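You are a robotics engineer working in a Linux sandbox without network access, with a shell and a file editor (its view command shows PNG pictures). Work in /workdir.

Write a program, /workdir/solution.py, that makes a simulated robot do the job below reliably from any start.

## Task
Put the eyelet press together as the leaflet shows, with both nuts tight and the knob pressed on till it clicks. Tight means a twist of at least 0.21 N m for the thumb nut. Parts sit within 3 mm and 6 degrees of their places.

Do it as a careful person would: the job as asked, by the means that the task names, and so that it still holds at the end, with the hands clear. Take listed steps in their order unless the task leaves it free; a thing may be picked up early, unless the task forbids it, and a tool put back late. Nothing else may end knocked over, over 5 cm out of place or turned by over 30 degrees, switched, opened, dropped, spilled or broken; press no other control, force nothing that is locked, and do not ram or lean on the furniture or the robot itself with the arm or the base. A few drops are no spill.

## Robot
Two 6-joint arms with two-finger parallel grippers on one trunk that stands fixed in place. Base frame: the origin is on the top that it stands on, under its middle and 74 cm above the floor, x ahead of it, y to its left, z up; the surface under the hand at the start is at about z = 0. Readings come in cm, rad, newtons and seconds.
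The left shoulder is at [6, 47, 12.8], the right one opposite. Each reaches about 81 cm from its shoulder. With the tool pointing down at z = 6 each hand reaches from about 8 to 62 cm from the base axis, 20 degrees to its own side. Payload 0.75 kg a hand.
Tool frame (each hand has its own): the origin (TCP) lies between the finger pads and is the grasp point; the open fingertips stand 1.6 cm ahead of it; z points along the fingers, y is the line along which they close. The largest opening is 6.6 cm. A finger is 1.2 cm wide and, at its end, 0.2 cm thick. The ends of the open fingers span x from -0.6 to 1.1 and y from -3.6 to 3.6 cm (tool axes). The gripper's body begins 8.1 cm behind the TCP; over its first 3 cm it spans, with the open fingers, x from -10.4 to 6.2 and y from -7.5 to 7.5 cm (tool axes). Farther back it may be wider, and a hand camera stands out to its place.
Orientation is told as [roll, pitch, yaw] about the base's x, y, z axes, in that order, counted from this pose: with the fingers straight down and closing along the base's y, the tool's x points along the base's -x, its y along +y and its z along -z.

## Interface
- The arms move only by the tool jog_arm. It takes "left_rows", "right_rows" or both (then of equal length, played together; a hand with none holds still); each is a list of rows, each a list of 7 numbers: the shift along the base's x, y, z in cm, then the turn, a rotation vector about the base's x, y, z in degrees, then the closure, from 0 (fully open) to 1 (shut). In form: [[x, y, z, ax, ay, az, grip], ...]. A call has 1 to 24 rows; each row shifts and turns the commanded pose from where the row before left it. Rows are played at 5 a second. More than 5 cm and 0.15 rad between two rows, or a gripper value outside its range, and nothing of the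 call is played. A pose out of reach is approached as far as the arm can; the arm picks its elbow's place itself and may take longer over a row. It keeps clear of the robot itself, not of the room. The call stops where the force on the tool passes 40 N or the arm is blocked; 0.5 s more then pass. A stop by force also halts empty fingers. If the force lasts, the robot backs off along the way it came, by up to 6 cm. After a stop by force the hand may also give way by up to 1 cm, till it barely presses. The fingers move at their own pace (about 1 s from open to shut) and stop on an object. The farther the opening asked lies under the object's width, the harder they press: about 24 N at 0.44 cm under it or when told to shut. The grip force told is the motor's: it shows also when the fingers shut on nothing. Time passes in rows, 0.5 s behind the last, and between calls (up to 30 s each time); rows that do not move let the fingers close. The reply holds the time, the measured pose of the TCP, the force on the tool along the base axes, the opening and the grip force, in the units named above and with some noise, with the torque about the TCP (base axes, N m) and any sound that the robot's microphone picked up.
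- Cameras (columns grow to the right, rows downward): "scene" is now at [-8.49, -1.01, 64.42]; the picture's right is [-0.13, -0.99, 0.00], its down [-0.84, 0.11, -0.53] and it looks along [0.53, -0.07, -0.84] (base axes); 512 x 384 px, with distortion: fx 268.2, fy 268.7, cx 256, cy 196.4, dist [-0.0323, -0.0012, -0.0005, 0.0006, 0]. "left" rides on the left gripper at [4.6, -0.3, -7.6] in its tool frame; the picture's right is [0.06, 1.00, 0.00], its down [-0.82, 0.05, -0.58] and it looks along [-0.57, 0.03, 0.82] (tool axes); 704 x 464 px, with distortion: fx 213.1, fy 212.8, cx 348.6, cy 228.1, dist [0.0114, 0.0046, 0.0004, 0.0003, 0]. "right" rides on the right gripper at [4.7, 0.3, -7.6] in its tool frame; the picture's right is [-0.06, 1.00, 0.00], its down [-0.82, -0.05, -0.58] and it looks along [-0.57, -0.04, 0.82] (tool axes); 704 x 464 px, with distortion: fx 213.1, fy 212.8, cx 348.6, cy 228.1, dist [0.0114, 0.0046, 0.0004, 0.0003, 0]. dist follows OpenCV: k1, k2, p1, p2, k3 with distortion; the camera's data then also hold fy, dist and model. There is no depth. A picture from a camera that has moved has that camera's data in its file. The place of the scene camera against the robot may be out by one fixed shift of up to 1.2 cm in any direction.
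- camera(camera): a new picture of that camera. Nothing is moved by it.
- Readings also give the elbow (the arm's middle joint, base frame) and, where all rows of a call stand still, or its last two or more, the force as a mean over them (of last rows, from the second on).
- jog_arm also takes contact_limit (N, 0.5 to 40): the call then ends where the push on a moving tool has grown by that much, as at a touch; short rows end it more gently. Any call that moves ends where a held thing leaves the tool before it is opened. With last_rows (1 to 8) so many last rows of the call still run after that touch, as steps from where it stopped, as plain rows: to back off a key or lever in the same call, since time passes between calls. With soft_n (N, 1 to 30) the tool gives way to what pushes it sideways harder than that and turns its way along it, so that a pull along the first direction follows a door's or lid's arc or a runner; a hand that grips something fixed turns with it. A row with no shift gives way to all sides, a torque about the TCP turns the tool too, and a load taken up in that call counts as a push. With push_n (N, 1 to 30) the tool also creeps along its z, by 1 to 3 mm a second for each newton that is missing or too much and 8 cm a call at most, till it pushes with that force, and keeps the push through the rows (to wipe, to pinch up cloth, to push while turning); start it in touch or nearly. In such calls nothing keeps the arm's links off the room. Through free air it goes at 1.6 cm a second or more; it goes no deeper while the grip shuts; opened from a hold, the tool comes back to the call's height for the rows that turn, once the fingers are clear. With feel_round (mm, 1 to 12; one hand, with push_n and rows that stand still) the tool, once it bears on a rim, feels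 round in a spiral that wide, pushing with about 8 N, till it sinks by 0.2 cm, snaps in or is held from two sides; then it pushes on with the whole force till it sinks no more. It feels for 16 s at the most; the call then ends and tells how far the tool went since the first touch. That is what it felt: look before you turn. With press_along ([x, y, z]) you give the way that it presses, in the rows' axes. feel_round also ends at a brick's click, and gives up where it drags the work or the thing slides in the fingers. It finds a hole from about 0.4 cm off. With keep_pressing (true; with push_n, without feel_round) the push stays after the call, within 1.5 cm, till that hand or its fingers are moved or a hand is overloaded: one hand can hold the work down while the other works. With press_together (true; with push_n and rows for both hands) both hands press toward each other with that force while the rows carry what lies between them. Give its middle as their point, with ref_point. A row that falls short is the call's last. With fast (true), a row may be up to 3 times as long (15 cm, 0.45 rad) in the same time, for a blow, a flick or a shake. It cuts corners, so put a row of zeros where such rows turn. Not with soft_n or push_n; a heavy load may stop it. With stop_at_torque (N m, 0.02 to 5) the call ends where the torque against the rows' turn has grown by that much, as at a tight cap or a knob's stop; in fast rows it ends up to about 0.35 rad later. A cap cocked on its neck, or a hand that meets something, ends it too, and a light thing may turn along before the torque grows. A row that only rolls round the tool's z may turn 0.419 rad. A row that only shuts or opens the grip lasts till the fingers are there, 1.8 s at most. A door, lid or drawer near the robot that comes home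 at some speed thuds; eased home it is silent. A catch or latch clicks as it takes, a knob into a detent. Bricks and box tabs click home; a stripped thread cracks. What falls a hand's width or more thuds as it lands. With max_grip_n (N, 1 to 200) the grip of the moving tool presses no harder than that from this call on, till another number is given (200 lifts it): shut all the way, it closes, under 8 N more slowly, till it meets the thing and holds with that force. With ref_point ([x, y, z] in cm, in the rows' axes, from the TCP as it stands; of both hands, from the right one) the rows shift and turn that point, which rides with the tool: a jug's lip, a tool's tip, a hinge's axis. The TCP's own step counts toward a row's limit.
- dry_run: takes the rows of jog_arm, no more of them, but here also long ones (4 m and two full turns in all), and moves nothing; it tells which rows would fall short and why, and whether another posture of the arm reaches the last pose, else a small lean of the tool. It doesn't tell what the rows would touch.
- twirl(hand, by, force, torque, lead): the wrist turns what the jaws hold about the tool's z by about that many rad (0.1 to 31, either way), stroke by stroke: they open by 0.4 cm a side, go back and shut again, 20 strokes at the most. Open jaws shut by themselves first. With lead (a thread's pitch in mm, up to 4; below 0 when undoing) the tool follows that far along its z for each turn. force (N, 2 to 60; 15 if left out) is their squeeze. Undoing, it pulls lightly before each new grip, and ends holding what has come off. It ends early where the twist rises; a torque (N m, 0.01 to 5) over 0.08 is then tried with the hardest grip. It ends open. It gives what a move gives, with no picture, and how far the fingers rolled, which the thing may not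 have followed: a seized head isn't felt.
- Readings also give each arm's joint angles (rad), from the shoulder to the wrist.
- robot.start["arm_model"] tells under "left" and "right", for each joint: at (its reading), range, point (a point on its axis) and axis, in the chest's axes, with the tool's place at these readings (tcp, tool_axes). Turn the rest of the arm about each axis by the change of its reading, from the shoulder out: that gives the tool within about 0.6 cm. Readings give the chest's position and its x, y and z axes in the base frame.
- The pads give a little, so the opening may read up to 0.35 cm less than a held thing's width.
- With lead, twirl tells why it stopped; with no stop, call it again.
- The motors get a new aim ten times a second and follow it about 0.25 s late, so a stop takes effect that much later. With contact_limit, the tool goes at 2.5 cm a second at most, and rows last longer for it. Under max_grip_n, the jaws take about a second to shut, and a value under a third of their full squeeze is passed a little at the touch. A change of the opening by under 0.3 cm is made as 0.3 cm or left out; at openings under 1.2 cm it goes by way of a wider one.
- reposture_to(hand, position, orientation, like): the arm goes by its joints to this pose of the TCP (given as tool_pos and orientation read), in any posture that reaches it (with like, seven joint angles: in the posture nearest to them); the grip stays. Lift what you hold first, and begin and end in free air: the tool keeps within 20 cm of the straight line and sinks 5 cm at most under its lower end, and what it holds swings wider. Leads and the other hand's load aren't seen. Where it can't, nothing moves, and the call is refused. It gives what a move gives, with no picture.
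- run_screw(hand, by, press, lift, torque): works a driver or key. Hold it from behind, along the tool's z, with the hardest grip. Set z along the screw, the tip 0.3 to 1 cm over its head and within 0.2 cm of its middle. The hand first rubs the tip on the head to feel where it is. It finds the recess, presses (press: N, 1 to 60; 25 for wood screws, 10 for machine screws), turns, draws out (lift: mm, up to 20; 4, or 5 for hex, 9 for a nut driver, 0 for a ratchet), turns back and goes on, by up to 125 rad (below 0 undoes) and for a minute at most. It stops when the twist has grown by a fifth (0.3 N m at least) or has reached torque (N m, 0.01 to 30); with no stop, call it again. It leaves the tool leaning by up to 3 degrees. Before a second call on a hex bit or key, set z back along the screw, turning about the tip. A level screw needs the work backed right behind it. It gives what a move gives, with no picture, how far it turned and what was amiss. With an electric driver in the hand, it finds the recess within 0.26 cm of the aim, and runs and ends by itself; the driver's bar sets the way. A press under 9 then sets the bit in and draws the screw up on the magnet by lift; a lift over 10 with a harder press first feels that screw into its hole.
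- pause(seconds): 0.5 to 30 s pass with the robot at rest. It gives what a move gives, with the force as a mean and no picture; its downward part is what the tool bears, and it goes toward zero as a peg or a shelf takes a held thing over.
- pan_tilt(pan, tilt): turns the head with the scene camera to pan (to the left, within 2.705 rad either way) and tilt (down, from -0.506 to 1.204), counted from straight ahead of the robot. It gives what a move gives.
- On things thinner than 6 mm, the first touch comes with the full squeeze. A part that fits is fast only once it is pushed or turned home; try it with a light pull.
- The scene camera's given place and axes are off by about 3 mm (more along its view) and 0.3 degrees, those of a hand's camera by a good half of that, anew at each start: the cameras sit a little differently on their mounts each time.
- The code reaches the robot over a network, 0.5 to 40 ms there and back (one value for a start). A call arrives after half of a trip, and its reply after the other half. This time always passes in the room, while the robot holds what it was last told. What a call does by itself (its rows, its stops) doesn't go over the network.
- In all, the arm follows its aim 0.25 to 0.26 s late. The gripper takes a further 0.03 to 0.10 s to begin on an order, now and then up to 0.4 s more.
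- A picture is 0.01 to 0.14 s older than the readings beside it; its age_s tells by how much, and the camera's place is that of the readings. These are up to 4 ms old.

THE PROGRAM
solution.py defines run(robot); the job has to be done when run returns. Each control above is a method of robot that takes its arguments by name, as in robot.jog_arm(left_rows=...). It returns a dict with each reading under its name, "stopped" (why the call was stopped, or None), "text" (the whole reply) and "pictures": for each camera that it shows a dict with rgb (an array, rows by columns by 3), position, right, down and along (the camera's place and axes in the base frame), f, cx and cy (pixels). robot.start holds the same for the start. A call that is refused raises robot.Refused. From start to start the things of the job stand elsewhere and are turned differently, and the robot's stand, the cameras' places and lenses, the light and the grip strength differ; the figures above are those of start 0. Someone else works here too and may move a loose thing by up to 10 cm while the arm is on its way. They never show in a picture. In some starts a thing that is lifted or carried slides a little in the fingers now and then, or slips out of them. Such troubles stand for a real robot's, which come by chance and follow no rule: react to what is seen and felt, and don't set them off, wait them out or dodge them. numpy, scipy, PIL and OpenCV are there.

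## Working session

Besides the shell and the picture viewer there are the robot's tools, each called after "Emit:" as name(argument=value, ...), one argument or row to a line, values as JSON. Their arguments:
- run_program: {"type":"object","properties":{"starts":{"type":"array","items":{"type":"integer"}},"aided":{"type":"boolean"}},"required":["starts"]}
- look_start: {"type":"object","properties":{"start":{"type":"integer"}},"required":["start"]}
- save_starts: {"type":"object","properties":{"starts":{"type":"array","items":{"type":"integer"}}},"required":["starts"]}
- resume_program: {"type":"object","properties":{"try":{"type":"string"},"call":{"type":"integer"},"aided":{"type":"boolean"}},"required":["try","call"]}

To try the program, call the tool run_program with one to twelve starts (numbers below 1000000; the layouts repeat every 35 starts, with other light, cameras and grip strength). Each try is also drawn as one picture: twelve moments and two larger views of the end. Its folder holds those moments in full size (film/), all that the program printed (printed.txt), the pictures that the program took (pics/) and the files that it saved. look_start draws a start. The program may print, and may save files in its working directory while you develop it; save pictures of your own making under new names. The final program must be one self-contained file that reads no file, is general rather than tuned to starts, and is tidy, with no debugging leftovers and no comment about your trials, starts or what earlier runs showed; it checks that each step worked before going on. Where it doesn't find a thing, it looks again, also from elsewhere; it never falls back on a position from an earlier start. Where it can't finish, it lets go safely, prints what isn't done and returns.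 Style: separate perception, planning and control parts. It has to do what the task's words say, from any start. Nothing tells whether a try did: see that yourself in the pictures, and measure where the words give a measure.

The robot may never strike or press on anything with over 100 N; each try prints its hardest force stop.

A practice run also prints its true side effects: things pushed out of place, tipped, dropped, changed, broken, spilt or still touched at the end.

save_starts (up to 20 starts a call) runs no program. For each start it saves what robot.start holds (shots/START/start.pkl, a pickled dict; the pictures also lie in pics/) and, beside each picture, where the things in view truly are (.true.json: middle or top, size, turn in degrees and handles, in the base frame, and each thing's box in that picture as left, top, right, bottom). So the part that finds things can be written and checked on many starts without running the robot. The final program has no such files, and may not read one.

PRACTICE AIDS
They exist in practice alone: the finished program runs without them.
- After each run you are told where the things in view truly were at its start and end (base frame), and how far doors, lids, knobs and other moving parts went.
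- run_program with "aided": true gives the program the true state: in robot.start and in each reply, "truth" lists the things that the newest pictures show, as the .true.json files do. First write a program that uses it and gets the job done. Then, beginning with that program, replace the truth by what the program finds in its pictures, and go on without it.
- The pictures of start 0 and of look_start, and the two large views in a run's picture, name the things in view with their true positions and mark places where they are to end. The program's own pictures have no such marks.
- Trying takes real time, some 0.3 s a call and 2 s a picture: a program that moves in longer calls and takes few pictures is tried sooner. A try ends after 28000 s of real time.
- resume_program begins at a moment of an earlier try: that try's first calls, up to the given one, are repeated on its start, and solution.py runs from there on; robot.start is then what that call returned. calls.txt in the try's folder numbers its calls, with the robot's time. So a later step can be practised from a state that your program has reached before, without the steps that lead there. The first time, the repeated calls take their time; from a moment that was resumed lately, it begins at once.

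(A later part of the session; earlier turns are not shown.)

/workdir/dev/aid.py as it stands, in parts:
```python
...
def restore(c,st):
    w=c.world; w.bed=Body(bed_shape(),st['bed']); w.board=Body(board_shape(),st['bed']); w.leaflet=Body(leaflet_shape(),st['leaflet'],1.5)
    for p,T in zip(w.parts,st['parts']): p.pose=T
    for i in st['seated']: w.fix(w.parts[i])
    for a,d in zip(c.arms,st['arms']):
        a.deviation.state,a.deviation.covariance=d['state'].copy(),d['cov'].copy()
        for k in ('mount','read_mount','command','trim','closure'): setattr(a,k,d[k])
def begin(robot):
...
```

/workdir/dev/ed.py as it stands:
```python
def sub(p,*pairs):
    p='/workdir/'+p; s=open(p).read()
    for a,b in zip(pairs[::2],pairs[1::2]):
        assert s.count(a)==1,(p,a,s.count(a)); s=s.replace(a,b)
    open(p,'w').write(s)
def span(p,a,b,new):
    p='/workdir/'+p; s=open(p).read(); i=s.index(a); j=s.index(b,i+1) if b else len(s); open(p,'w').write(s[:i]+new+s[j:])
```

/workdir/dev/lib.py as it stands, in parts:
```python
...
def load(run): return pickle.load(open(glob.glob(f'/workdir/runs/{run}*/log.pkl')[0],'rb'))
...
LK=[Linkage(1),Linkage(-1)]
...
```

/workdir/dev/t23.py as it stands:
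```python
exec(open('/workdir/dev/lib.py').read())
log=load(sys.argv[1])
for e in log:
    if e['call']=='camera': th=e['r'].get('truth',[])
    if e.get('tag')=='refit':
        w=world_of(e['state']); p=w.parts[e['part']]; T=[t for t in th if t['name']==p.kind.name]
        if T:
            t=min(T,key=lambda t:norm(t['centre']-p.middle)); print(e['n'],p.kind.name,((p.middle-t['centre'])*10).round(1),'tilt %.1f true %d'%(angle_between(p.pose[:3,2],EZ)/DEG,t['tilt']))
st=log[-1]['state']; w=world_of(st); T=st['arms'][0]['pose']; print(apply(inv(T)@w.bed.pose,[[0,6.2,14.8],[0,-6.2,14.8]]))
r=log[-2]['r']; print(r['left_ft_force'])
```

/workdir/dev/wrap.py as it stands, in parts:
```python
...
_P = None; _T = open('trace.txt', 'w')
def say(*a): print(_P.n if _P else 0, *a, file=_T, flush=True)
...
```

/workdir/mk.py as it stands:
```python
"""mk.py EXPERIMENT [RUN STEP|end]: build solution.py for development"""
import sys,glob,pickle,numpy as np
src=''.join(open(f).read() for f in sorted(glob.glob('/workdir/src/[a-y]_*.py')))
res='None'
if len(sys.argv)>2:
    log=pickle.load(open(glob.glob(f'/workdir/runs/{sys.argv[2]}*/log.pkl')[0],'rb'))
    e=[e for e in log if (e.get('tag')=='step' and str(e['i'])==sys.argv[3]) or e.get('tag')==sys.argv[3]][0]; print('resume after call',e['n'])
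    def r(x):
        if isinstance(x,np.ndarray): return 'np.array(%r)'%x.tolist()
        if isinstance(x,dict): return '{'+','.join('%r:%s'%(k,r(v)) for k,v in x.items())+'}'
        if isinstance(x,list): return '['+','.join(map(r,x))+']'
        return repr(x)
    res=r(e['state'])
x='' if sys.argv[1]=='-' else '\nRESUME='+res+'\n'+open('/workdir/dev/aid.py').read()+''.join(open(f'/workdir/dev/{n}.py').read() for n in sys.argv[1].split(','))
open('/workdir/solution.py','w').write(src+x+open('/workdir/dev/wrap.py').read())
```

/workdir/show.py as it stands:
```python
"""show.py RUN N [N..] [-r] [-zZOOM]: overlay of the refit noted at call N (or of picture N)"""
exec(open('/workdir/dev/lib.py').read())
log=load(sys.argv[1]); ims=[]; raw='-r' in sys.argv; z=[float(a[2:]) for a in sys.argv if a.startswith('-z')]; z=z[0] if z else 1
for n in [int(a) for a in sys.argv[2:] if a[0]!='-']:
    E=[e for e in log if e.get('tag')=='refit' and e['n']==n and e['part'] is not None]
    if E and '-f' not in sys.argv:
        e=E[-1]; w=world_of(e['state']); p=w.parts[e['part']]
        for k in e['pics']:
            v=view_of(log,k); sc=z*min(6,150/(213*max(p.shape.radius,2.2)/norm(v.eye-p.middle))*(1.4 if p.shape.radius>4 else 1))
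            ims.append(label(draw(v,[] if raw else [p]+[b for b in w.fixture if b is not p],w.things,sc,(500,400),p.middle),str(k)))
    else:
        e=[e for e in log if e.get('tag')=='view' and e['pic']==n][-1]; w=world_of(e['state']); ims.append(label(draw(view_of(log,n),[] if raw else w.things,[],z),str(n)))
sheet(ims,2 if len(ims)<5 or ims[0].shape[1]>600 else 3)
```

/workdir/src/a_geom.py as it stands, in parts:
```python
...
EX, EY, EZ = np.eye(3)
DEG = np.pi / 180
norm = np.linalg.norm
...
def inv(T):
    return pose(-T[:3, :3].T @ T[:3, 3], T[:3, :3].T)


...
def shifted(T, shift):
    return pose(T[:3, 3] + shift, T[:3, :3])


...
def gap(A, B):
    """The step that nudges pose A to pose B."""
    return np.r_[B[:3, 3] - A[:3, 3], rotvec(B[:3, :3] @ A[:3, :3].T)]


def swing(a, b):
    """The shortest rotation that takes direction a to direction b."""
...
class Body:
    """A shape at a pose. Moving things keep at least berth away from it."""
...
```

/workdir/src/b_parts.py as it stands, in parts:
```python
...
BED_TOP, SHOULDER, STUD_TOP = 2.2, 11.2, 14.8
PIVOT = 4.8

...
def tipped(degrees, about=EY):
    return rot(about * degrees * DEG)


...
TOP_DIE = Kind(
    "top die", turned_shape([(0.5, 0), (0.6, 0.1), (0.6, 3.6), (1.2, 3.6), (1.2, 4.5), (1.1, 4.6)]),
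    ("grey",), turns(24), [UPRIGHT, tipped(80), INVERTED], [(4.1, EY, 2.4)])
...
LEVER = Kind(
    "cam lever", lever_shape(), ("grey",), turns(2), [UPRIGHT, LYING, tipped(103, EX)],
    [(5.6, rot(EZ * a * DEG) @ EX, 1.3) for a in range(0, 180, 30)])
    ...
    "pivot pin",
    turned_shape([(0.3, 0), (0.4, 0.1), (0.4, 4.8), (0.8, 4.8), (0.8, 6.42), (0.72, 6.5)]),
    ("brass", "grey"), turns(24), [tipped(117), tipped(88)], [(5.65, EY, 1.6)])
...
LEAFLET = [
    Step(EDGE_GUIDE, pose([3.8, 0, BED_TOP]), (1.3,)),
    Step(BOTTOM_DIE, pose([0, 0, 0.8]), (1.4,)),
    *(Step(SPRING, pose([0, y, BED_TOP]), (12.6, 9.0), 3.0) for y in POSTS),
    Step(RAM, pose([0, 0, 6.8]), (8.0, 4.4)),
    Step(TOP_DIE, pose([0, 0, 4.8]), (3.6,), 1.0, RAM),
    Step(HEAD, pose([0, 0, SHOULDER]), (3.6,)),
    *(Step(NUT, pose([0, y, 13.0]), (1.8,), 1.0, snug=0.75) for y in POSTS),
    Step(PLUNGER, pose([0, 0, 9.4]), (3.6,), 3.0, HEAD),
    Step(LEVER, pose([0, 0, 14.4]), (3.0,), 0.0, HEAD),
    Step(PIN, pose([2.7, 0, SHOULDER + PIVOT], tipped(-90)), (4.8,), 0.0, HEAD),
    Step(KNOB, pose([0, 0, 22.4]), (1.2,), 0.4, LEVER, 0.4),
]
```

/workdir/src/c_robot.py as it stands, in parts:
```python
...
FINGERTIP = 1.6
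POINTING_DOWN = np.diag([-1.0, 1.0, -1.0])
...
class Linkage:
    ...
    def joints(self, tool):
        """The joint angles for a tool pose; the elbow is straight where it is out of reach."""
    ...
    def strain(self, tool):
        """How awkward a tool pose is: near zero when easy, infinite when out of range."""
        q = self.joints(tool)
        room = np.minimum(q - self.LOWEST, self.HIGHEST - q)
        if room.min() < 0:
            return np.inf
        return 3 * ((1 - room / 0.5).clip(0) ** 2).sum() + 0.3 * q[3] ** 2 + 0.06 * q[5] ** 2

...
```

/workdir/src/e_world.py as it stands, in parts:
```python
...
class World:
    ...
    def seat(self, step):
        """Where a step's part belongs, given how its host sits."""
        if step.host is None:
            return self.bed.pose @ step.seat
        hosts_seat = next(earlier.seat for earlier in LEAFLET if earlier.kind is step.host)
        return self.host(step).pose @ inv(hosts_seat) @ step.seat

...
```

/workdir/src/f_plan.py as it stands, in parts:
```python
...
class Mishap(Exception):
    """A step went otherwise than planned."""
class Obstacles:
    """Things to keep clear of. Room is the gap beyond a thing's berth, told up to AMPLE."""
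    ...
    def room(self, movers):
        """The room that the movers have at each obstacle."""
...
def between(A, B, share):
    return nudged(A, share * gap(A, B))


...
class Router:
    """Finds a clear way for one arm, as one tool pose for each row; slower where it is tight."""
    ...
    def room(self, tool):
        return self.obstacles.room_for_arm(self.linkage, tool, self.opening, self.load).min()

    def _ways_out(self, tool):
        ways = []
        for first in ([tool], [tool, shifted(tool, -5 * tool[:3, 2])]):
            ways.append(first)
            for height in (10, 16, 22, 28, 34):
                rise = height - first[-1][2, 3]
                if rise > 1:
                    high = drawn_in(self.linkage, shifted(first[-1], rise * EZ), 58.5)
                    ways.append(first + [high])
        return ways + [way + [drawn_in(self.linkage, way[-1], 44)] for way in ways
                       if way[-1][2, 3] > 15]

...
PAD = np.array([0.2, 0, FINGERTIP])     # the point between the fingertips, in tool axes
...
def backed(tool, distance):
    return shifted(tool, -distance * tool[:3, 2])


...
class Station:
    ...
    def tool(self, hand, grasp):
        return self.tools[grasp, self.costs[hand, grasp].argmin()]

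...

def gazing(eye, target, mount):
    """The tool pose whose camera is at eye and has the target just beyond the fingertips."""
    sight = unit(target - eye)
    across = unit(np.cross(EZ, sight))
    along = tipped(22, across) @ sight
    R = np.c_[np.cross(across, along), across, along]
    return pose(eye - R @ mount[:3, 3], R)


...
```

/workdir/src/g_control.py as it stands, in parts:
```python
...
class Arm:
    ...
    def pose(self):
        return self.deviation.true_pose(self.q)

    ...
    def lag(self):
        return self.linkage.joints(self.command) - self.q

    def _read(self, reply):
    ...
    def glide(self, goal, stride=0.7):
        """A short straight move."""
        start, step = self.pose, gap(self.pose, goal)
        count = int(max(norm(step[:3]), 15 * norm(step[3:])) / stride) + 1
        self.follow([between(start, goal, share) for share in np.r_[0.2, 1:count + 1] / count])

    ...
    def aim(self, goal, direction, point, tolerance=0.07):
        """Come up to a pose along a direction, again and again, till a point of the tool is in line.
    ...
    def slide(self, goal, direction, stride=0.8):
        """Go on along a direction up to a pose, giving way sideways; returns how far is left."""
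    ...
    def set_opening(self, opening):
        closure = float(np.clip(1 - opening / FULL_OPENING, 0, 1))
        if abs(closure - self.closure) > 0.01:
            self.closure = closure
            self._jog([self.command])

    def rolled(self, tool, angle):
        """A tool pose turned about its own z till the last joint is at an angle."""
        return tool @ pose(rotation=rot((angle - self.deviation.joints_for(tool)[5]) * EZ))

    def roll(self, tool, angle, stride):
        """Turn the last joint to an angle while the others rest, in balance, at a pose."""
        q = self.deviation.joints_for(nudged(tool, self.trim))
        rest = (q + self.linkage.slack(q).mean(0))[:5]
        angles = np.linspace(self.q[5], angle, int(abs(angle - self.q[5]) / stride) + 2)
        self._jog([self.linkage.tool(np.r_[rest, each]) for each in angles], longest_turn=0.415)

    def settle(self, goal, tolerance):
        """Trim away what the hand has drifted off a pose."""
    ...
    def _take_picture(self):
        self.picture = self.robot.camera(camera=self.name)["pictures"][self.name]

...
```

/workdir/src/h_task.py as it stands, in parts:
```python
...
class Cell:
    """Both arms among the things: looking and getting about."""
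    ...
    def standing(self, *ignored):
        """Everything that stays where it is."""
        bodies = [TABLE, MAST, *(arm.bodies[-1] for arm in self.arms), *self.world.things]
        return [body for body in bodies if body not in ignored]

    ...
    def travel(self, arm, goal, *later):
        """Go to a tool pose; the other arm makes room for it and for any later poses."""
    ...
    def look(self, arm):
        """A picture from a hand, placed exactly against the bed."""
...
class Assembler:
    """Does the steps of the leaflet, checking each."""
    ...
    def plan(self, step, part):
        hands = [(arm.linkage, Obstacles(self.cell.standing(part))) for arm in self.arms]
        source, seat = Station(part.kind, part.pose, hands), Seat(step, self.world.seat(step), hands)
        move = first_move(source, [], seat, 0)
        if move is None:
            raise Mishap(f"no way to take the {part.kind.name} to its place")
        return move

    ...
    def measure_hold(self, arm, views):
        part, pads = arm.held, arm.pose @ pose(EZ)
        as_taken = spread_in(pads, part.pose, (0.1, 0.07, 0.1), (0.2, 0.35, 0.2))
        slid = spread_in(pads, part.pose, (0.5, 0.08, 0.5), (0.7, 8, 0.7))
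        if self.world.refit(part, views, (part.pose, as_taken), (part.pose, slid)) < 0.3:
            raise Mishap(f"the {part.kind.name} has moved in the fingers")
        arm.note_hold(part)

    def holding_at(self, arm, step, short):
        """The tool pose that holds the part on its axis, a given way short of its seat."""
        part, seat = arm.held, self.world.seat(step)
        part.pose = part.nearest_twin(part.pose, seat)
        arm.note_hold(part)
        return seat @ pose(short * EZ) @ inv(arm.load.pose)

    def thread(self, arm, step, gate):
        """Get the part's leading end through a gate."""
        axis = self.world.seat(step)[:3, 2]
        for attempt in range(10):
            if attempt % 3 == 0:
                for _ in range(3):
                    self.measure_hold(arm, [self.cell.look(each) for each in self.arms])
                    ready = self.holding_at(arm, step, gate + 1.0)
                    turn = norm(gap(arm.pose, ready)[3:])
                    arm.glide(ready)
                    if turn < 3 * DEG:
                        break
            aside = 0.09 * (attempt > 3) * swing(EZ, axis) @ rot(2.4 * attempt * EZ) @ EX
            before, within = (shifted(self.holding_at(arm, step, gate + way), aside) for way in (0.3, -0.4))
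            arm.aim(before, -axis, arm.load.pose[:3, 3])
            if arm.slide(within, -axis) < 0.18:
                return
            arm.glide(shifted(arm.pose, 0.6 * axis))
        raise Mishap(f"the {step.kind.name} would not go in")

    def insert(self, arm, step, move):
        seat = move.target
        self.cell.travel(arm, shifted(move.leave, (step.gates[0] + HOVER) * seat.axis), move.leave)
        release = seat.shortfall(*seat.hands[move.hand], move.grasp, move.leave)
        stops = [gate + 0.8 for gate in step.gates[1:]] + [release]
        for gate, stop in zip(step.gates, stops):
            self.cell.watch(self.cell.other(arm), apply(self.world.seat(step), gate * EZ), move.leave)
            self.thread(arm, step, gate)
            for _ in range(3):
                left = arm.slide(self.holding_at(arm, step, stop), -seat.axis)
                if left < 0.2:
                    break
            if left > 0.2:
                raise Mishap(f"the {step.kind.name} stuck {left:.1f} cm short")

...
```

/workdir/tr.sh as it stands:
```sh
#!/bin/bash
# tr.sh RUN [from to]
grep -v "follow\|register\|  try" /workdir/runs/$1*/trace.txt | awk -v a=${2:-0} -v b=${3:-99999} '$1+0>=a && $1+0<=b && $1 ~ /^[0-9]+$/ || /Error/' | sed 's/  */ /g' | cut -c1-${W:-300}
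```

```bash
cd /workdir && python3 - <<'EOF'
exec(open('dev/ed.py').read())
sub('src/f_plan.py','def gazing(','''class HoleSearch:
    """Where to try next for a hole that may lie a little off the place where it was seen."""

    DOUBT, CAPTURE = 0.08, 0.07

    def __init__(self, axis):
        ticks = np.linspace(-0.24, 0.24, 13)
        self.places = np.array(list(itertools.product(ticks, ticks, [0]))) @ swing(EZ, axis).T
        self.axis, self.belief = axis, self._near(np.zeros(3), self.DOUBT)

    def _near(self, offset, width):
        return np.exp(-(np.cross(self.places - offset, self.axis) ** 2).sum(1) / (2 * width ** 2))

    def best(self):
        return max(self.places, key=lambda place: self.belief @ self._near(place, self.CAPTURE))

    def missed_at(self, offset):
        self.belief *= 1 - 0.9 * self._near(offset, self.CAPTURE)


def gazing(''')
sub('src/f_plan.py',"        self.axis, self.belief = axis, self._near(np.zeros(3), self.DOUBT)\n","        self.axis = axis\n        self.belief = self._near(np.zeros(3), self.DOUBT)\n")
span('src/h_task.py','    def thread(','    def insert(','''    def line_up(self, arm, step, gate):
        for _ in range(3):
            self.measure_hold(arm, [self.cell.look(each) for each in self.arms])
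            ready = self.holding_at(arm, step, gate + 1.0)
            turn = norm(gap(arm.pose, ready)[3:])
            arm.glide(ready)
            if turn < 3 * DEG:
                return

    def thread(self, arm, step, gate):
        """Get the part's leading end through a gate, by gentle tries."""
        axis = self.world.seat(step)[:3, 2]
        search = HoleSearch(axis)
        for attempt in range(14):
            if attempt % 4 == 0:
                self.line_up(arm, step, gate)
            before, within = (shifted(self.holding_at(arm, step, gate + way), search.best())
                              for way in (0.3, -0.4))
            arm.aim(before, -axis, arm.load.pose[:3, 3])
            if arm.slide(within, -axis) < 0.18:
                return
            search.missed_at(gap(self.world.seat(step), arm.held.pose)[:3])
            arm.glide(shifted(arm.pose, 0.6 * axis))
        raise Mishap(f"the {step.kind.name} would not go in")

''')
EOF
python3 mk.py x9 027 end
```

```text
resume after call 187
```

Emit:
resume_program(
  try="027_start0",
  call=439,
  aided=true,
)

```text
start 0: the program ran to its end; ended at 666 s after 14 calls; force stops 0; side effects: press plunger is still touched; picture: runs/028_start0/film.png
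truly, at the start (base frame, cm): bottom die middle [27.0, 13.0, 5.2], turned -90.0 degrees; edge guide middle [15.3, 32.3, 1.8], turned -54.0 degrees; return spring middle [21.7, 14.9, 3.2], turned 108.0 degrees; return spring middle [8.5, 18.6, 2.3], turned 45.0 degrees; ram bar middle [41.3, 28.5, 1.7], turned -64.0 degrees; top die middle [30.9, 33.9, 3.2], turned 144.0 degrees; press head middle [27.9, -40.6, 4.0], turned 79.0 degrees; plunger middle [29.8, 28.9, 3.4], turned 144.0 degrees; cam lever middle [36.1, -3.3, 5.5], turned 162.0 degrees; pivot pin middle [28.6, -29.0, 3.1], turned -92.0 degrees; thumb nut middle [15.4, -26.5, 1.7], turned 1.0 degrees; thumb nut middle [7.7, -24.0, 0.8], turned -30.0 degrees; lever knob middle [7.1, -31.8, 1.8], turned 28.0 degrees; packing card middle [52.5, 74.8, 6.4], turned 0.0 degrees; roll of pouch cloth middle [50.4, -75.0, 4.2], turned -180.0 degrees; packing card middle [52.5, 78.4, 6.4], turned 0.0 degrees
truly, at the end (base frame, cm): bottom die middle [23.9, -3.0, 3.4], turned -75.0 degrees; return spring middle [24.1, 3.1, 5.4], turned 61.0 degrees; return spring middle [24.0, -9.3, 5.4], turned 0.0 degrees; ram bar middle [24.0, -3.1, 8.5], turned -90.0 degrees; press head middle [23.9, -3.1, 15.2], turned 90.0 degrees; plunger middle [29.5, 29.0, 6.5], turned 143.0 degrees; cam lever middle [36.1, -3.3, 5.5], turned 162.0 degrees; pivot pin middle [28.4, -29.0, 2.9], turned -95.0 degrees; thumb nut middle [24.0, 3.1, 14.6], turned -72.0 degrees; thumb nut middle [24.0, -9.3, 14.6], turned -75.0 degrees; lever knob middle [7.1, -31.8, 1.8], turned 28.0 degrees; press kit board middle [29.0, -3.0, 2.5], turned -90.0 degrees; press bed middle [24.0, -3.1, 8.3], turned -90.0 degrees; lining middle [7.9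, -75.6, 1.5], its own corners [[4.1, -78.6, 0.1], [-0.9, -71.9, 0.1], [4.1, -71.7, 2.8], [16.1, -83.1, 0.1]], 31% lying open; roll of pouch cloth middle [50.4, -75.0, 4.2], turned -180.0 degrees
<run_path>.Mishap: no clear way for the left arm
```

```bash
cd /workdir && ./tr.sh 028 | head; cat > dev/t29.py <<'EOF'
exec(open('/workdir/dev/lib.py').read()); exec(open('/workdir/dev/aid.py').read())
class R: pass
log=load('028'); r=R(); r.start=log[0]['r']; c=Cell(r); restore(c,[e for e in log if e.get('tag')=='step'][0]['state']); A=Assembler(c); w=c.world; p=w.parts[9]; m=A.plan(LEAFLET[9],p)
goal=shifted(m.leave,5.6*EZ); ob=Obstacles(c.standing(p)); ro=Router(LK[0],ob,2,Body(p.shape,inv(m.grasp.tool)))
print(LK[0].joints(goal),ro.room(goal))
for way in ro._ways_out(goal): print([(T[:3,3],'%.1f %.2f'%(LK[0].strain(T),ro.room(T))) for T in way[1:]], [round(ro.room(between(way[0],way[1],s)),2) for s in np.linspace(0,1,8)] if len(way)>1 else '')
EOF
python3 dev/t29.py
```

```text
2 STEP 9 plunger real 2
2 plan L 0.0 | [30.1 29. 6.3] lean 10 az -171 q5 -38 | [23.6 -3. 15.7] lean 10 az 1 q5 106 Seat 9.5s
3 opening left 3.70 -> 3.69
5 refit plunger [ 0.7 0.6 0.1 mm 0.0 -0.0 -0.0] 0.63 at [ 58.7 319.7 0.1 mm 0.0 -0.0 0.0] [5]
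9 aim -10,19,14 -25,-1,13 -8,0,-1 | 0.0 0.2 0.0 F 0.2 -1.0 1.4
11 slide -13,5,100 1,6,1 | 0.1 0.1 0.3 F 0.4 -0.2 1.9
12 opening left 0.00 -> 1.98
14 !! MISHAP no clear way for the left arm
14 Traceback (most recent call last):
14 END real 39 s, in calls 29 s
[-1.3   0.67  0.63  0.17  1.8   1.89] 0.5455679114676694
[] 
[(array([22.21,  1.84, 28.  ]), '1.9 3.00')] [np.float64(0.55), np.float64(0.35), np.float64(0.15), np.float64(0.32), np.float64(1.27), np.float64(2.23), np.float64(3.0), np.float64(3.0)]
[(array([20.82,  6.77, 34.  ]), '3.0 3.00')] [np.float64(0.55), np.float64(0.15), np.float64(1.07), np.float64(2.89), np.float64(3.0), np.float64(3.0), np.float64(3.0), np.float64(3.0)]
[(array([22.73, -3.06, 26.22]), 'inf 2.37')] [np.float64(0.55), np.float64(0.42), np.float64(0.3), np.float64(0.17), np.float64(0.26), np.float64(0.97), np.float64(1.67), np.float64(2.37)]
[(array([22.73, -3.06, 26.22]), 'inf 2.37'), (array([21.48,  1.64, 28.  ]), '1.9 3.00')] [np.float64(0.55), np.float64(0.42), np.float64(0.3), np.float64(0.17), np.float64(0.26), np.float64(0.97), np.float64(1.67), np.float64(2.37)]
[(array([22.73, -3.06, 26.22]), 'inf 2.37'), (array([20.17,  6.59, 34.  ]), '3.0 2.86')] [np.float64(0.55), np.float64(0.42), np.float64(0.3), np.float64(0.17), np.float64(0.26), np.float64(0.97), np.float64(1.67), np.float64(2.37)]
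[(array([18.63, 14.51, 21.29]), '0.2 3.00')] [np.float64(0.55), np.float64(0.25), np.float64(0.36), np.float64(0.66), np.float64(1.83), np.float64(3.0), np.float64(3.0), np.float64(3.0)]
[(array([22.21,  1.84, 28.  ]), '1.9 3.00'), (array([16.74, 21.23, 28.  ]), '0.2 3.00')] [np.float64(0.55), np.float64(0.35), np.float64(0.15), np.float64(0.32), np.float64(1.27), np.float64(2.23), np.float64(3.0), np.float64(3.0)]
[(array([20.82,  6.77, 34.  ]), '3.0 3.00'), (array([14.89, 27.79, 34.  ]), '1.1 3.00')] [np.float64(0.55), np.float64(0.15), np.float64(1.07), np.float64(2.89), np.float64(3.0), np.float64(3.0), np.float64(3.0), np.float64(3.0)]
[(array([22.73, -3.06, 26.22]), 'inf 2.37'), (array([16.88, 19.02, 26.22]), '0.2 3.00')] [np.float64(0.55), np.float64(0.42), np.float64(0.3), np.float64(0.17), np.float64(0.26), np.float64(0.97), np.float64(1.67), np.float64(2.37)]
[(array([22.73, -3.06, 26.22]), 'inf 2.37'), (array([21.48,  1.64, 28.  ]), '1.9 3.00'), (array([16.32, 21.11, 28.  ]), '0.2 3.00')] [np.float64(0.55), np.float64(0.42), np.float64(0.3), np.float64(0.17), np.float64(0.26), np.float64(0.97), np.float64(1.67), np.float64(2.37)]
[(array([22.73, -3.06, 26.22]), 'inf 2.37'), (array([20.17,  6.59, 34.  ]), '3.0 2.86'), (array([14.58, 27.71, 34.  ]), '1.1 3.00')] [np.float64(0.55), np.float64(0.42), np.float64(0.3), np.float64(0.17), np.float64(0.26), np.float64(0.97), np.float64(1.67), np.float64(2.37)]
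```

```bash
cd /workdir && python3 - <<'EOF'
exec(open('dev/ed.py').read())
sub('src/f_plan.py','''    def _ways_out(self, tool):
        ways = []
        for first in ([tool], [tool, shifted(tool, -5 * tool[:3, 2])]):
''','''    def _escape(self, tool):
        """The end of the roomiest short straight move out of a tight place."""
        def roominess(end):
            rooms = [self.room(between(tool, end, share)) for share in (0.15, 0.35, 0.6, 1)]
            return min(rooms) + 0.2 * rooms[-1] - 0.05 * self.linkage.strain(end)

        directions = [tipped(azimuth, EZ) @ tipped(slant) @ EZ
                      for azimuth in range(0, 360, 45) for slant in (35, 70)]
        return max((shifted(tool, 4.5 * way) for way in (EZ, -tool[:3, 2], *directions)), key=roominess)

    def _ways_out(self, tool):
        ways, firsts = [], [[tool], [tool, shifted(tool, -5 * tool[:3, 2])]]
        if self.room(tool) < self.MARGIN:
            firsts.append([tool, self._escape(tool)])
        for first in firsts:
''')
EOF
python3 mk.py x9 027 end
```

```text
resume after call 187
```

Emit:
resume_program(
  try="027_start0",
  call=439,
  aided=true,
)

```text
start 0: the program ran to its end; ended at 830 s after 130 calls; force stops 0; side effects: press knob is still touched; picture: runs/029_start0/film.png
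truly, at the start (base frame, cm): bottom die middle [27.0, 13.0, 5.2], turned -90.0 degrees; edge guide middle [15.3, 32.3, 1.8], turned -54.0 degrees; return spring middle [21.7, 14.9, 3.2], turned 108.0 degrees; return spring middle [8.5, 18.6, 2.3], turned 45.0 degrees; ram bar middle [41.3, 28.5, 1.7], turned -64.0 degrees; top die middle [30.9, 33.9, 3.2], turned 144.0 degrees; press head middle [27.9, -40.6, 4.0], turned 79.0 degrees; plunger middle [29.8, 28.9, 3.4], turned 144.0 degrees; cam lever middle [36.1, -3.3, 5.5], turned 162.0 degrees; pivot pin middle [28.6, -29.0, 3.1], turned -92.0 degrees; thumb nut middle [15.4, -26.5, 1.7], turned 1.0 degrees; thumb nut middle [7.7, -24.0, 0.8], turned -30.0 degrees; lever knob middle [7.1, -31.8, 1.8], turned 28.0 degrees; packing card middle [52.5, 74.8, 6.4], turned 0.0 degrees; roll of pouch cloth middle [50.4, -75.0, 4.2], turned -180.0 degrees; packing card middle [52.5, 78.4, 6.4], turned 0.0 degrees
truly, at the end (base frame, cm): bottom die middle [23.9, -3.0, 3.4], turned -75.0 degrees; edge guide middle [27.7, -3.0, 4.0], turned -90.0 degrees; return spring middle [24.1, 3.1, 5.4], turned 61.0 degrees; return spring middle [24.0, -9.3, 5.4], turned 0.0 degrees; ram bar middle [24.0, -3.1, 8.5], turned -90.0 degrees; press head middle [23.9, -3.1, 15.2], turned 90.0 degrees; plunger middle [23.9, -3.1, 13.0], turned -47.0 degrees; cam lever middle [23.9, -3.2, 20.1], turned 90.0 degrees; pivot pin middle [23.2, -3.2, 17.0], turned -91.0 degrees; thumb nut middle [24.0, 3.1, 14.6], turned -72.0 degrees; thumb nut middle [24.0, -9.3, 14.6], turned -75.0 degrees; lever knob middle [23.9, -3.2, 25.3], turned -120.0 degrees; press bed middle [24.0, -3.1, 8.3], turned -90.0 degrees; press kit board middle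 [29.0, -3.0, 2.5], turned -90.0 degrees; press leaflet middle [57.7, -7.1, 13.3], turned -92.0 degrees
```

```bash
cd /workdir && W=200 ./tr.sh 029; python3 dev/t23.py 029 2>/dev/null
```

```text
2 STEP 9 plunger real 2
2 plan L 0.0 | [30.1 29. 6.3] lean 10 az -171 q5 -38 | [23.6 -3. 15.7] lean 10 az 1 q5 106 Seat 9.8s
3 opening left 3.70 -> 3.69
5 refit plunger [ 0.8 0.6 0.1 mm 0.0 -0.0 -0.0] 0.66 at [ 58.8 319.7 0.1 mm 0.0 -0.0 0.0] [5]
9 aim -11,14,14 -24,11,10 -5,-0,-3 | -0.1 -0.1 -0.0 F 0.7 0.2 1.0
11 slide -10,5,105 -7,7,3 | -0.1 -0.1 -0.0 F 0.5 0.6 1.4
12 opening left 0.00 -> 2.00
17 opening right 6.60 -> 6.55
20 refit plunger [ 0.9 -0.1 0.4 mm 0.1 -0.1 -0.0] 0.75 at [ -3.7 3.3 151.6 mm 0.4 0.3 0.0] [19, 20]
26 aim -20,6,-2 -8,8,-0 -11,3,4 5,14,9 -6,2,-8 | 0.1 0.3 -0.2 F 2.4 -8.6 2.2
27 slide -7,-5,34 | -0.5 0.1 -0.4 F 2.9 -9.4 3.9
30 aim -10,2,-7 -1,1,-12 | 0.1 -0.0 0.1 F 3.5 -8.7 2.5
31 slide -6,3,40 | -0.7 -0.2 -0.1 F 1.6 -8.5 3.4
33 aim 1,0,-4 | -0.0 0.1 0.0 F 3.4 -9.4 2.8
34 slide -4,-13,8 | -0.0 0.1 -0.0 F 2.0 -8.7 2.2
35 slide -3,-8,4 | 0.0 0.1 0.1 F 3.4 -9.1 2.3
36 opening left 2.80 -> 2.79
39 refit plunger [ -0.1 -0.2 0.9 mm -0.0 -0.2 -0.0] 0.65 at [ -0.7 -0.4 95.3 mm 0.1 -0.1 0.0] [38, 39]
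39 STEP 10 cam lever real 101
39 plan R 0.0 | [36.1 -3.3 7.4] lean 10 az 102 q5 -52 | [24. -3. 21.9] lean 10 az 31 q5 40 Seat 0.7s
40 opening right 2.90 -> 2.86
42 refit cam lever [ 0.6 0.6 -0.1 mm 0.0 0.1 0.5] 0.69 at [121.6 -2.4 -0.1 mm 0.1 0.1 72.5] [42]
46 aim 17,5,1 -14,-18,-27 -7,3,11 | 0.1 -0.1 0.1 F 1.3 0.4 1.3
48 slide -5,15,120 6,15,6 | 0.1 -0.2 0.0 F 1.9 1.3 2.0
49 opening right 0.00 -> 1.24
54 opening left 6.60 -> 6.59
57 refit cam lever [ -0.4 -0.3 0.5 mm -0.0 -0.1 0.1] 0.72 at [ -5.1 -1.7 190.6 mm -0.5 0.3 0.5] [56, 57]
59 aim -4,3,-36 | -0.6 0.4 0.3 F 2.9 5.7 -0.1
60 slide -4,2,35 | 0.3 -0.2 0.2 F 1.4 6.4 3.9
62 aim 2,-1,-24 | -0.1 -0.0 -0.1 F 3.1 7.1 0.2
63 slide -0,-6,-11 | -0.1 -0.0 -0.1 F 2.1 5.9 0.9
66 slide -0,-10,143 -3,-15,48 5,-9,24 | 0.5 -0.4 0.2 F 1.5 4.4 3.0
67 slide 14,2,19 | 0.7 -0.7 0.1 F 2.5 2.7 5.4
68 opening right 2.00 -> 2.03
71 refit cam lever [ -0.1 -0.7 2.2 mm 0.0 -0.3 -0.0] 0.69 at [ -0.7 -1.1 146.6 mm 0.2 -0.3 -0.1] [70, 71]
71 STEP 11 pivot pin real 175
71 plan R 0.5 | [ 25.6 -28.6 2.9] lean 40 az -25 q5 -67 | [20.6 -3.7 18. ] lean 32 az 71 q5 -105 Seat 0.8s
72 opening right 3.20 -> 3.24
75 refit pivot pin [ -2.5 1.3 -0.2 mm -0.7 -0.0 1.4] 0.72 at [ 72.5 -259.7 36.5 mm -0.5 -117.0 0.0] [75]
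77 aim -1,3,9 | -0.3 -0.1 0.4 F -0.8 1.6 2.1
79 slide 3,14,120 4,13,6 | 0.1 0.0 0.1 F -0.9 1.1 1.8
80 opening right 0.00 -> 1.46
84 refit pivot pin [ -0.1 0.7 -2.6 mm -0.0 2.9 0.9] 0.82 at [-41.2 1.4 159.0 mm 1.5 -87.1 -0.0] [83, 84]
87 refit pivot pin [ 0.1 0.3 -0.2 mm -0.0 0.0 0.0] 0.80 at [-33.4 0.8 160.7 mm 0.9 -90.0 -0.0] [86, 87]
91 aim 10,11,5 -11,-1,0 2,-1,-7 | -0.2 0.0 -0.1 F -1.0 -3.4 -2.5
92 slide 10,0,-17 | -0.0 0.1 -0.1 F -1.7 -4.2 -1.1
98 slide 11,0,348 6,3,260 5,3,180 4,3,114 2,-3,32 1,8,5 | 0.2 -0.1 0.2 F -2.5 -4.4 0.2
99 opening right 2.30 -> 2.27
102 refit pivot pin [ -1.4 0.5 0.7 mm -0.0 -0.0 -0.2] 0.70 at [ 25.1 0.0 161.1 mm -0.3 -90.0 0.0] [101, 102]
102 STEP 12 lever knob real 227
102 plan R 0.0 | [ 7.1 -31.3 3.2] lean 20 az -92 q5 -1 | [24.1 -3.6 26.7] lean 20 az 119 q5 122 Seat 0.4s
103 opening right 4.60 -> 4.57
105 refit lever knob [ -0.2 0.7 0.5 mm -0.0 -0.0 0.0] 0.84 at [-169.3 -287.2 -8.5 mm -0.0 -0.0 -0.0] [105]
107 aim 9,7,7 | 0.5 0.1 0.1 F -0.3 -0.1 1.8
109 slide 12,8,114 9,5,-0 | -0.0 0.1 0.3 F -0.2 1.2 1.3
110 opening right 0.00 -> 2.86
115 refit lever knob [ -0.1 0.2 0.8 mm -0.0 0.1 -0.0] 0.70 at [ -1.7 -1.9 260.2 mm -0.2 -0.6 0.0] [114, 115]
118 aim 10,6,14 6,4,-13 | -0.1 0.0 -0.0 F 3.1 6.2 2.2
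119 slide 10,2,-11 | -0.1 0.2 -0.5 F 3.0 6.2 2.1
120 slide 10,6,-12 | -0.1 0.2 -0.3 F 3.4 4.9 3.6
121 6 [-0.08 -0.06 -0.16 -0. 0. 0. ] [-1.6, -1.8, 5.0]
122 12 [-0. 0.08 -0.23 0. -0. 0. ] [0.9, 2.0, 16.7]
123 > jog_arm heard: snap
123 18 [-0. 0.08 -0.32 -0. -0. 0. ] [0.6, 0.7, 23.8]
124 24 [ 0.05 0.19 -0.65 -0. 0. 0. ] [0.3, 1.1, 30.8]
125 30 [ 0.08 0.12 -3.57 -0.07 0.03 0. ] [-0.7, 0.7, 23.0]
127 opening right 3.70 -> 3.73
130 refit lever knob [ 0.9 0.3 -0.8 mm -0.1 0.5 0.0] 0.73 at [ -0.2 -1.0 225.8 mm 0.0 0.2 0.0] [129, 130]
130 END real 278 s, in calls 259 s
5 plunger [0.8 0.6 0.1] tilt 0.0 true 0
20 plunger [0.4 0.1 0.6] tilt 0.5 true 2
39 plunger [ 0.2  1.5 -0.7] tilt 0.2 true 0
42 cam lever [ 0.6  0.6 -0.1] tilt 0.1 true 0
57 cam lever [0.1 0.7 0.6] tilt 0.6 true 1
71 cam lever [0.1 0.8 0.6] tilt 0.3 true 0
75 pivot pin [-0.5  0.5  1.7] tilt 117.0 true 114
84 pivot pin [ 1.4  0.9 -0.4] tilt 87.1 true 87
87 pivot pin [1.1 0.5 0.7] tilt 90.0 true 90
102 pivot pin [0.6 1.2 0.1] tilt 90.0 true 90
105 lever knob [-0.2  0.7  0.5] tilt 0.0 true 0
115 lever knob [1.2 1.1 1.2] tilt 0.6 true 1
130 lever knob [ 0.9  0.9 -0.2] tilt 0.2 true 0
[[ 3.35  0.27  7.47]
 [-3.51  0.3  17.8 ]]
```

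View /workdir/runs/029_start0/film.png

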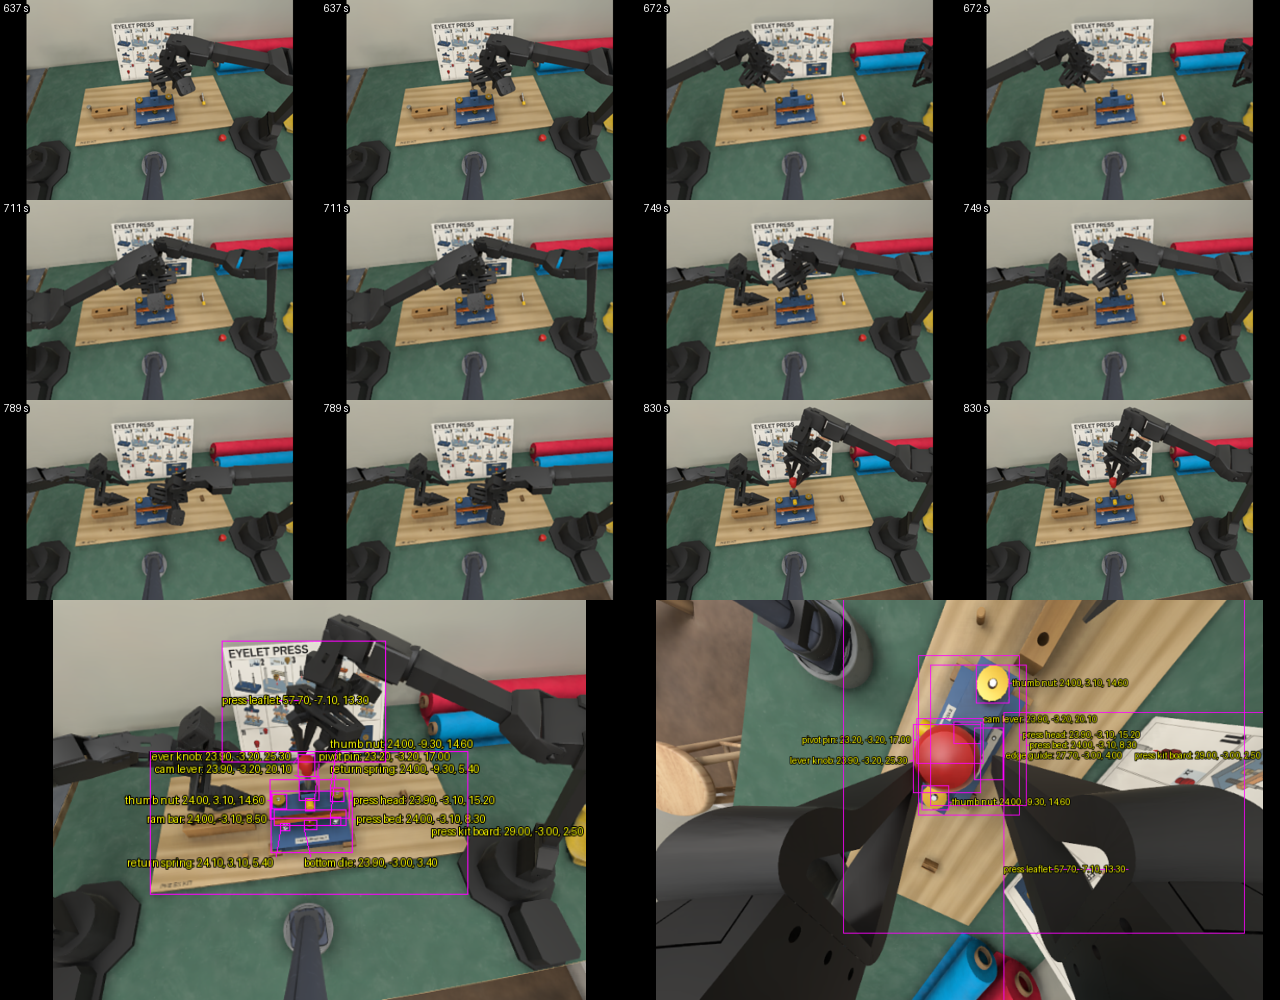

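```bash
cd /workdir && python3 show.py 029 87 102 57 -z1.0
```

```text
(no output)
```

View /workdir/view/a.png

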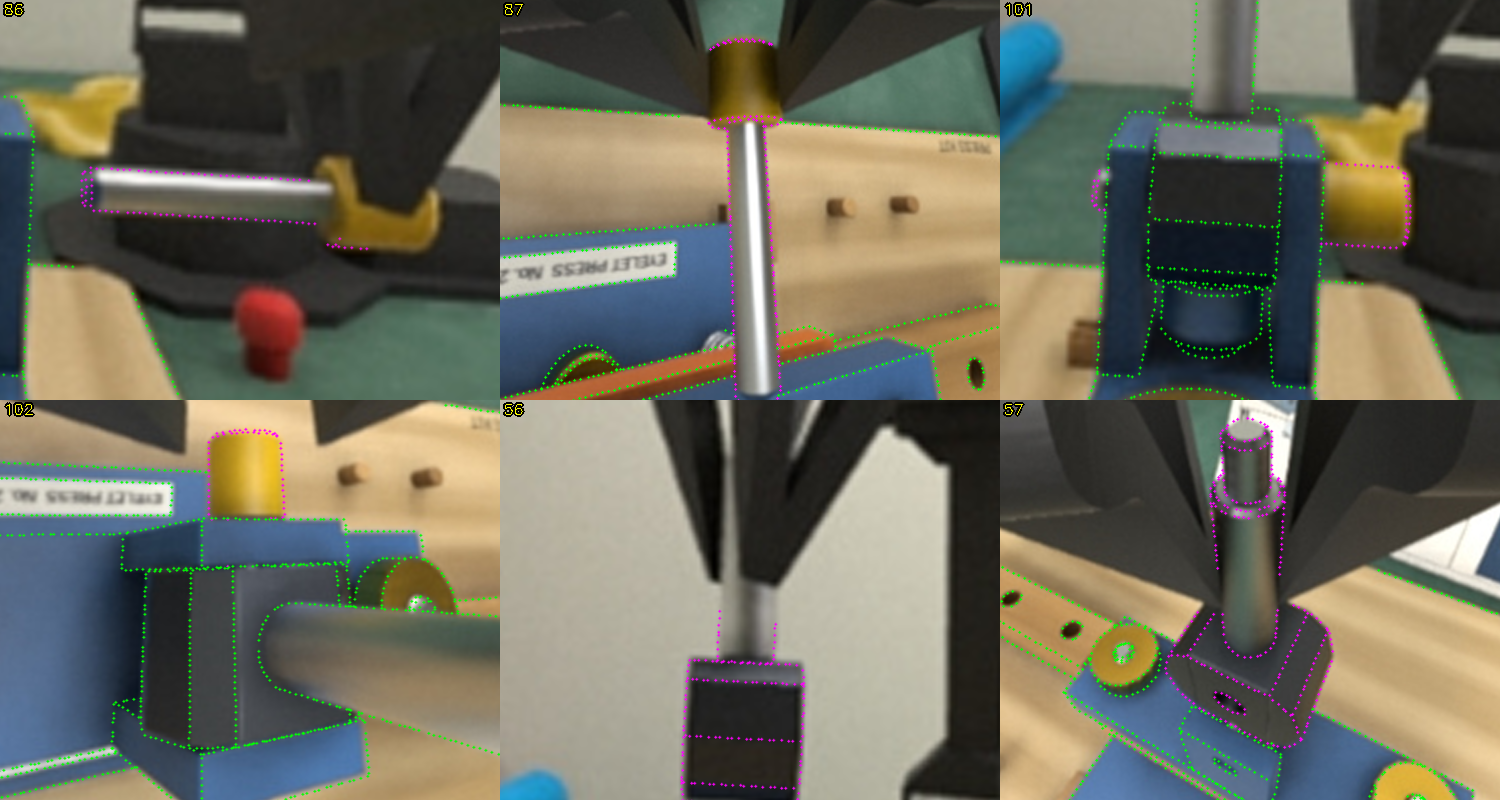

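```bash
cd /workdir && python3 - <<'EOF'
exec(open('dev/ed.py').read())
sub('src/b_parts.py',"PIVOT = 4.8","PIVOT = 4.9","pose([0, 0, 4.8]), (3.6,)","pose([0, 0, 5.0]), (3.4,)","pose([0, 0, 9.4]), (3.6,), 3.0","pose([0, 0, 9.6]), (3.4,), 2.8",
"pose([0, 0, 14.4]), (3.0,)","pose([0, 0, 14.6]), (2.8,)","22.4]","22.6]","(0.6, 3.6), (1.2, 3.6)","(0.6, 3.4), (1.2, 3.4)","pose([2.7, 0, SHOULDER + PIVOT], tipped(-90)), (4.8,)","pose([2.6, 0, SHOULDER + PIVOT], tipped(-90)), (4.7,)","(0.4, 4.8), (0.8, 4.8)","(0.4, 4.7), (0.8, 4.7)",
"(1.2,), 0.4, LEVER, 0.4)","(1.2,), 0.3, LEVER, 0.3)")
EOF
cat > dev/x12.py <<'EOF'
def run(robot):
    c=begin(robot); A=Assembler(c); w=c.world; arm=c.arms[1]; seat=w.seat(LEAFLET[8])
    tool=arm.rolled(seat@pose((0.6+FINGERTIP)*EZ,POINTING_DOWN),-2)
    def yaw():
        arm._take_picture(); return [t['yaw'] for t in _P.truth if t['name']=='thumb nut' and t['centre'][1]<-5]
    c.travel(arm,backed(tool,2.5)); c.look(arm); arm.aim(backed(tool,1.3),-EZ,PAD,.1); arm.slide(tool,-EZ,1.4)
    for k,(d,n) in enumerate(((.06,10),(.06,6),(-.06,10),(.1,14))):
        arm.roll(tool,-2,.4); arm.settle(tool,.08); arm.set_opening(0); say('---',_P.log[-1]['r']['right_grip_force'])
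        for i in range(n):
            arm.roll(tool,-2+d*(i+1),.25); say(gap(tool,arm.pose)[:2],'%.3f %.3f %.3f'%(arm.q[5],arm.lag[5],arm.twist),arm.opening,yaw())
        arm.set_opening(3.9)
    arm.settle(tool,.08)
    r=robot.twirl(hand='right',by=1,torque=.3,lead=1.25); arm._read(r); say(gap(tool,arm.pose),yaw())
EOF
python3 mk.py x12 027 end
```

```text
resume after call 187
```

Emit:
resume_program(
  try="027_start0",
  call=439,
  aided=true,
)

```text
start 0: the program ran to its end; ended at 721 s after 115 calls; force stops 0; side effects: none; picture: runs/030_start0/film.png
truly, at the start (base frame, cm): bottom die middle [27.0, 13.0, 5.2], turned -90.0 degrees; edge guide middle [15.3, 32.3, 1.8], turned -54.0 degrees; return spring middle [21.7, 14.9, 3.2], turned 108.0 degrees; return spring middle [8.5, 18.6, 2.3], turned 45.0 degrees; ram bar middle [41.3, 28.5, 1.7], turned -64.0 degrees; top die middle [30.9, 33.9, 3.2], turned 144.0 degrees; press head middle [27.9, -40.6, 4.0], turned 79.0 degrees; plunger middle [29.8, 28.9, 3.4], turned 144.0 degrees; cam lever middle [36.1, -3.3, 5.5], turned 162.0 degrees; pivot pin middle [28.6, -29.0, 3.1], turned -92.0 degrees; thumb nut middle [15.4, -26.5, 1.7], turned 1.0 degrees; thumb nut middle [7.7, -24.0, 0.8], turned -30.0 degrees; lever knob middle [7.1, -31.8, 1.8], turned 28.0 degrees; packing card middle [52.5, 74.8, 6.4], turned 0.0 degrees; roll of pouch cloth middle [50.4, -75.0, 4.2], turned -180.0 degrees; packing card middle [52.5, 78.4, 6.4], turned 0.0 degrees
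truly, at the end (base frame, cm): bottom die middle [23.9, -2.9, 3.4], turned -75.0 degrees; edge guide middle [27.7, -2.9, 4.0], turned -90.0 degrees; return spring middle [24.1, 3.2, 5.4], turned 61.0 degrees; return spring middle [24.0, -9.2, 5.4], turned 0.0 degrees; ram bar middle [24.0, -3.0, 8.5], turned -90.0 degrees; press head middle [23.9, -3.0, 15.2], turned 90.0 degrees; plunger middle [29.8, 28.9, 3.4], turned 144.0 degrees; cam lever middle [36.1, -3.3, 5.5], turned 162.0 degrees; pivot pin middle [28.3, -29.0, 2.9], turned -95.0 degrees; thumb nut middle [24.0, 3.2, 14.6], turned -72.0 degrees; thumb nut middle [24.0, -9.2, 14.6], turned -77.0 degrees; lever knob middle [7.1, -31.8, 1.8], turned 28.0 degrees; press bed middle [24.0, -3.0, 8.3], turned -90.0 degrees; press kit board middle [29.0, -3.0, 2.5], turned -90.0 degrees; press leaflet middle [57.7, -7.1, 13.3], turned -92.0 degrees; packing card middle [52.5, 74.8, 6.4], turned 0.0 degrees
```

```bash
cd /workdir && W=200 ./tr.sh 030
```

```text
6 aim 15,5,-19 -1,-4,26 | 0.1 -0.1 0.1 F 1.2 1.1 2.8
8 slide -4,-1,40 -1,2,9 | 0.2 -0.1 0.1 F 0.0 0.1 1.6
12 opening right 0.00 -> 2.57
12 --- 24.4
14 [0.11 0.02] -1.948 0.008 0.049 2.54 [-75.0]
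16 [0.05 0.02] -1.895 0.015 0.191 2.52 [-75.0]
18 [0.01 0.04] -1.844 0.024 0.362 2.52 [-75.0]
20 [0.07 0.02] -1.787 0.027 0.408 2.56 [-75.0]
22 [0.09 0.01] -1.727 0.027 0.389 2.59 [-75.0]
24 [ 0.18 -0.02] -1.667 0.027 0.385 2.63 [-76.0]
26 [ 0.24 -0.05] -1.604 0.024 0.353 2.65 [-76.0]
28 [ 0.31 -0.13] -1.543 0.023 0.356 2.66 [-76.0]
30 [ 0.38 -0.19] -1.482 0.022 0.315 2.63 [-76.0]
32 [ 0.4 -0.27] -1.426 0.026 0.191 2.59 [-77.0]
33 opening right 3.90 -> 3.87
36 opening right 0.00 -> 2.63
36 --- 23.7
38 [-0.13 -0.01] -1.954 0.014 0.010 2.59 [-77.0]
40 [-0.11 -0.02] -1.893 0.013 -0.011 2.54 [-77.0]
42 [-0.11 0. ] -1.842 0.022 0.289 2.52 [-77.0]
44 [-0.03 0.01] -1.785 0.025 0.377 2.54 [-77.0]
46 [ 0.01 -0.01] -1.730 0.030 0.455 2.57 [-77.0]
48 [ 0.09 -0.03] -1.668 0.028 0.370 2.61 [-77.0]
49 opening right 3.90 -> 3.91
53 opening right 0.00 -> 2.63
53 --- 24.3
55 [ 0.06 -0.04] -2.047 -0.013 -0.356 2.65 [-77.0]
57 [ 0.13 -0.03] -2.108 -0.012 -0.347 2.66 [-77.0]
59 [ 0.22 -0.02] -2.178 -0.002 -0.288 2.68 [-76.0]
61 [0.29 0.03] -2.240 0.000 -0.178 2.68 [-76.0]
63 [0.35 0.07] -2.294 -0.006 -0.138 2.63 [-76.0]
65 [0.41 0.15] -2.359 -0.001 -0.169 2.56 [-76.0]
67 [0.46 0.19] -2.417 -0.003 -0.239 2.52 [-76.0]
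69 [0.52 0.24] -2.472 -0.008 -0.207 2.48 [-76.0]
71 [0.57 0.3 ] -2.531 -0.009 -0.356 2.47 [-76.0]
73 [0.61 0.34] -2.592 -0.008 -0.356 2.47 [-75.0]
74 opening right 3.90 -> 3.87
79 opening right 0.00 -> 2.57
79 --- 25.0
81 [ 0.06 -0.04] -1.918 0.018 0.170 2.54 [-75.0]
83 [-0.02 -0.02] -1.827 0.027 0.393 2.54 [-75.0]
85 [ 0.07 -0.03] -1.727 0.027 0.366 2.57 [-76.0]
87 [ 0.21 -0.08] -1.628 0.028 0.404 2.65 [-76.0]
89 [ 0.32 -0.18] -1.524 0.024 0.192 2.66 [-76.0]
91 [ 0.4 -0.3] -1.424 0.024 0.227 2.57 [-76.0]
93 [ 0.47 -0.46] -1.319 0.019 0.268 2.48 [-76.0]
95 [ 0.51 -0.59] -1.225 0.025 0.358 2.45 [-76.0]
97 [ 0.56 -0.72] -1.119 0.019 0.145 2.41 [-76.0]
99 [ 0.56 -0.84] -1.021 0.021 0.272 2.32 [-77.0]
101 [ 0.51 -0.99] -0.922 0.022 0.251 2.12 [-77.0]
103 [ 0.47 -1.06] -0.823 0.023 0.309 1.96 [-77.0]
105 [ 0.43 -1.18] -0.726 0.026 0.361 1.85 [-77.0]
107 [ 0.37 -1.26] -0.634 0.034 0.448 1.78 [-77.0]
108 opening right 3.90 -> 3.87
114 > twirl fingers rolled: 0.995 | strokes: 1
115 [-0.37 0.47 0.21 0.01 0. -0.98] [-77.0]
115 END real 158 s, in calls 157 s
```

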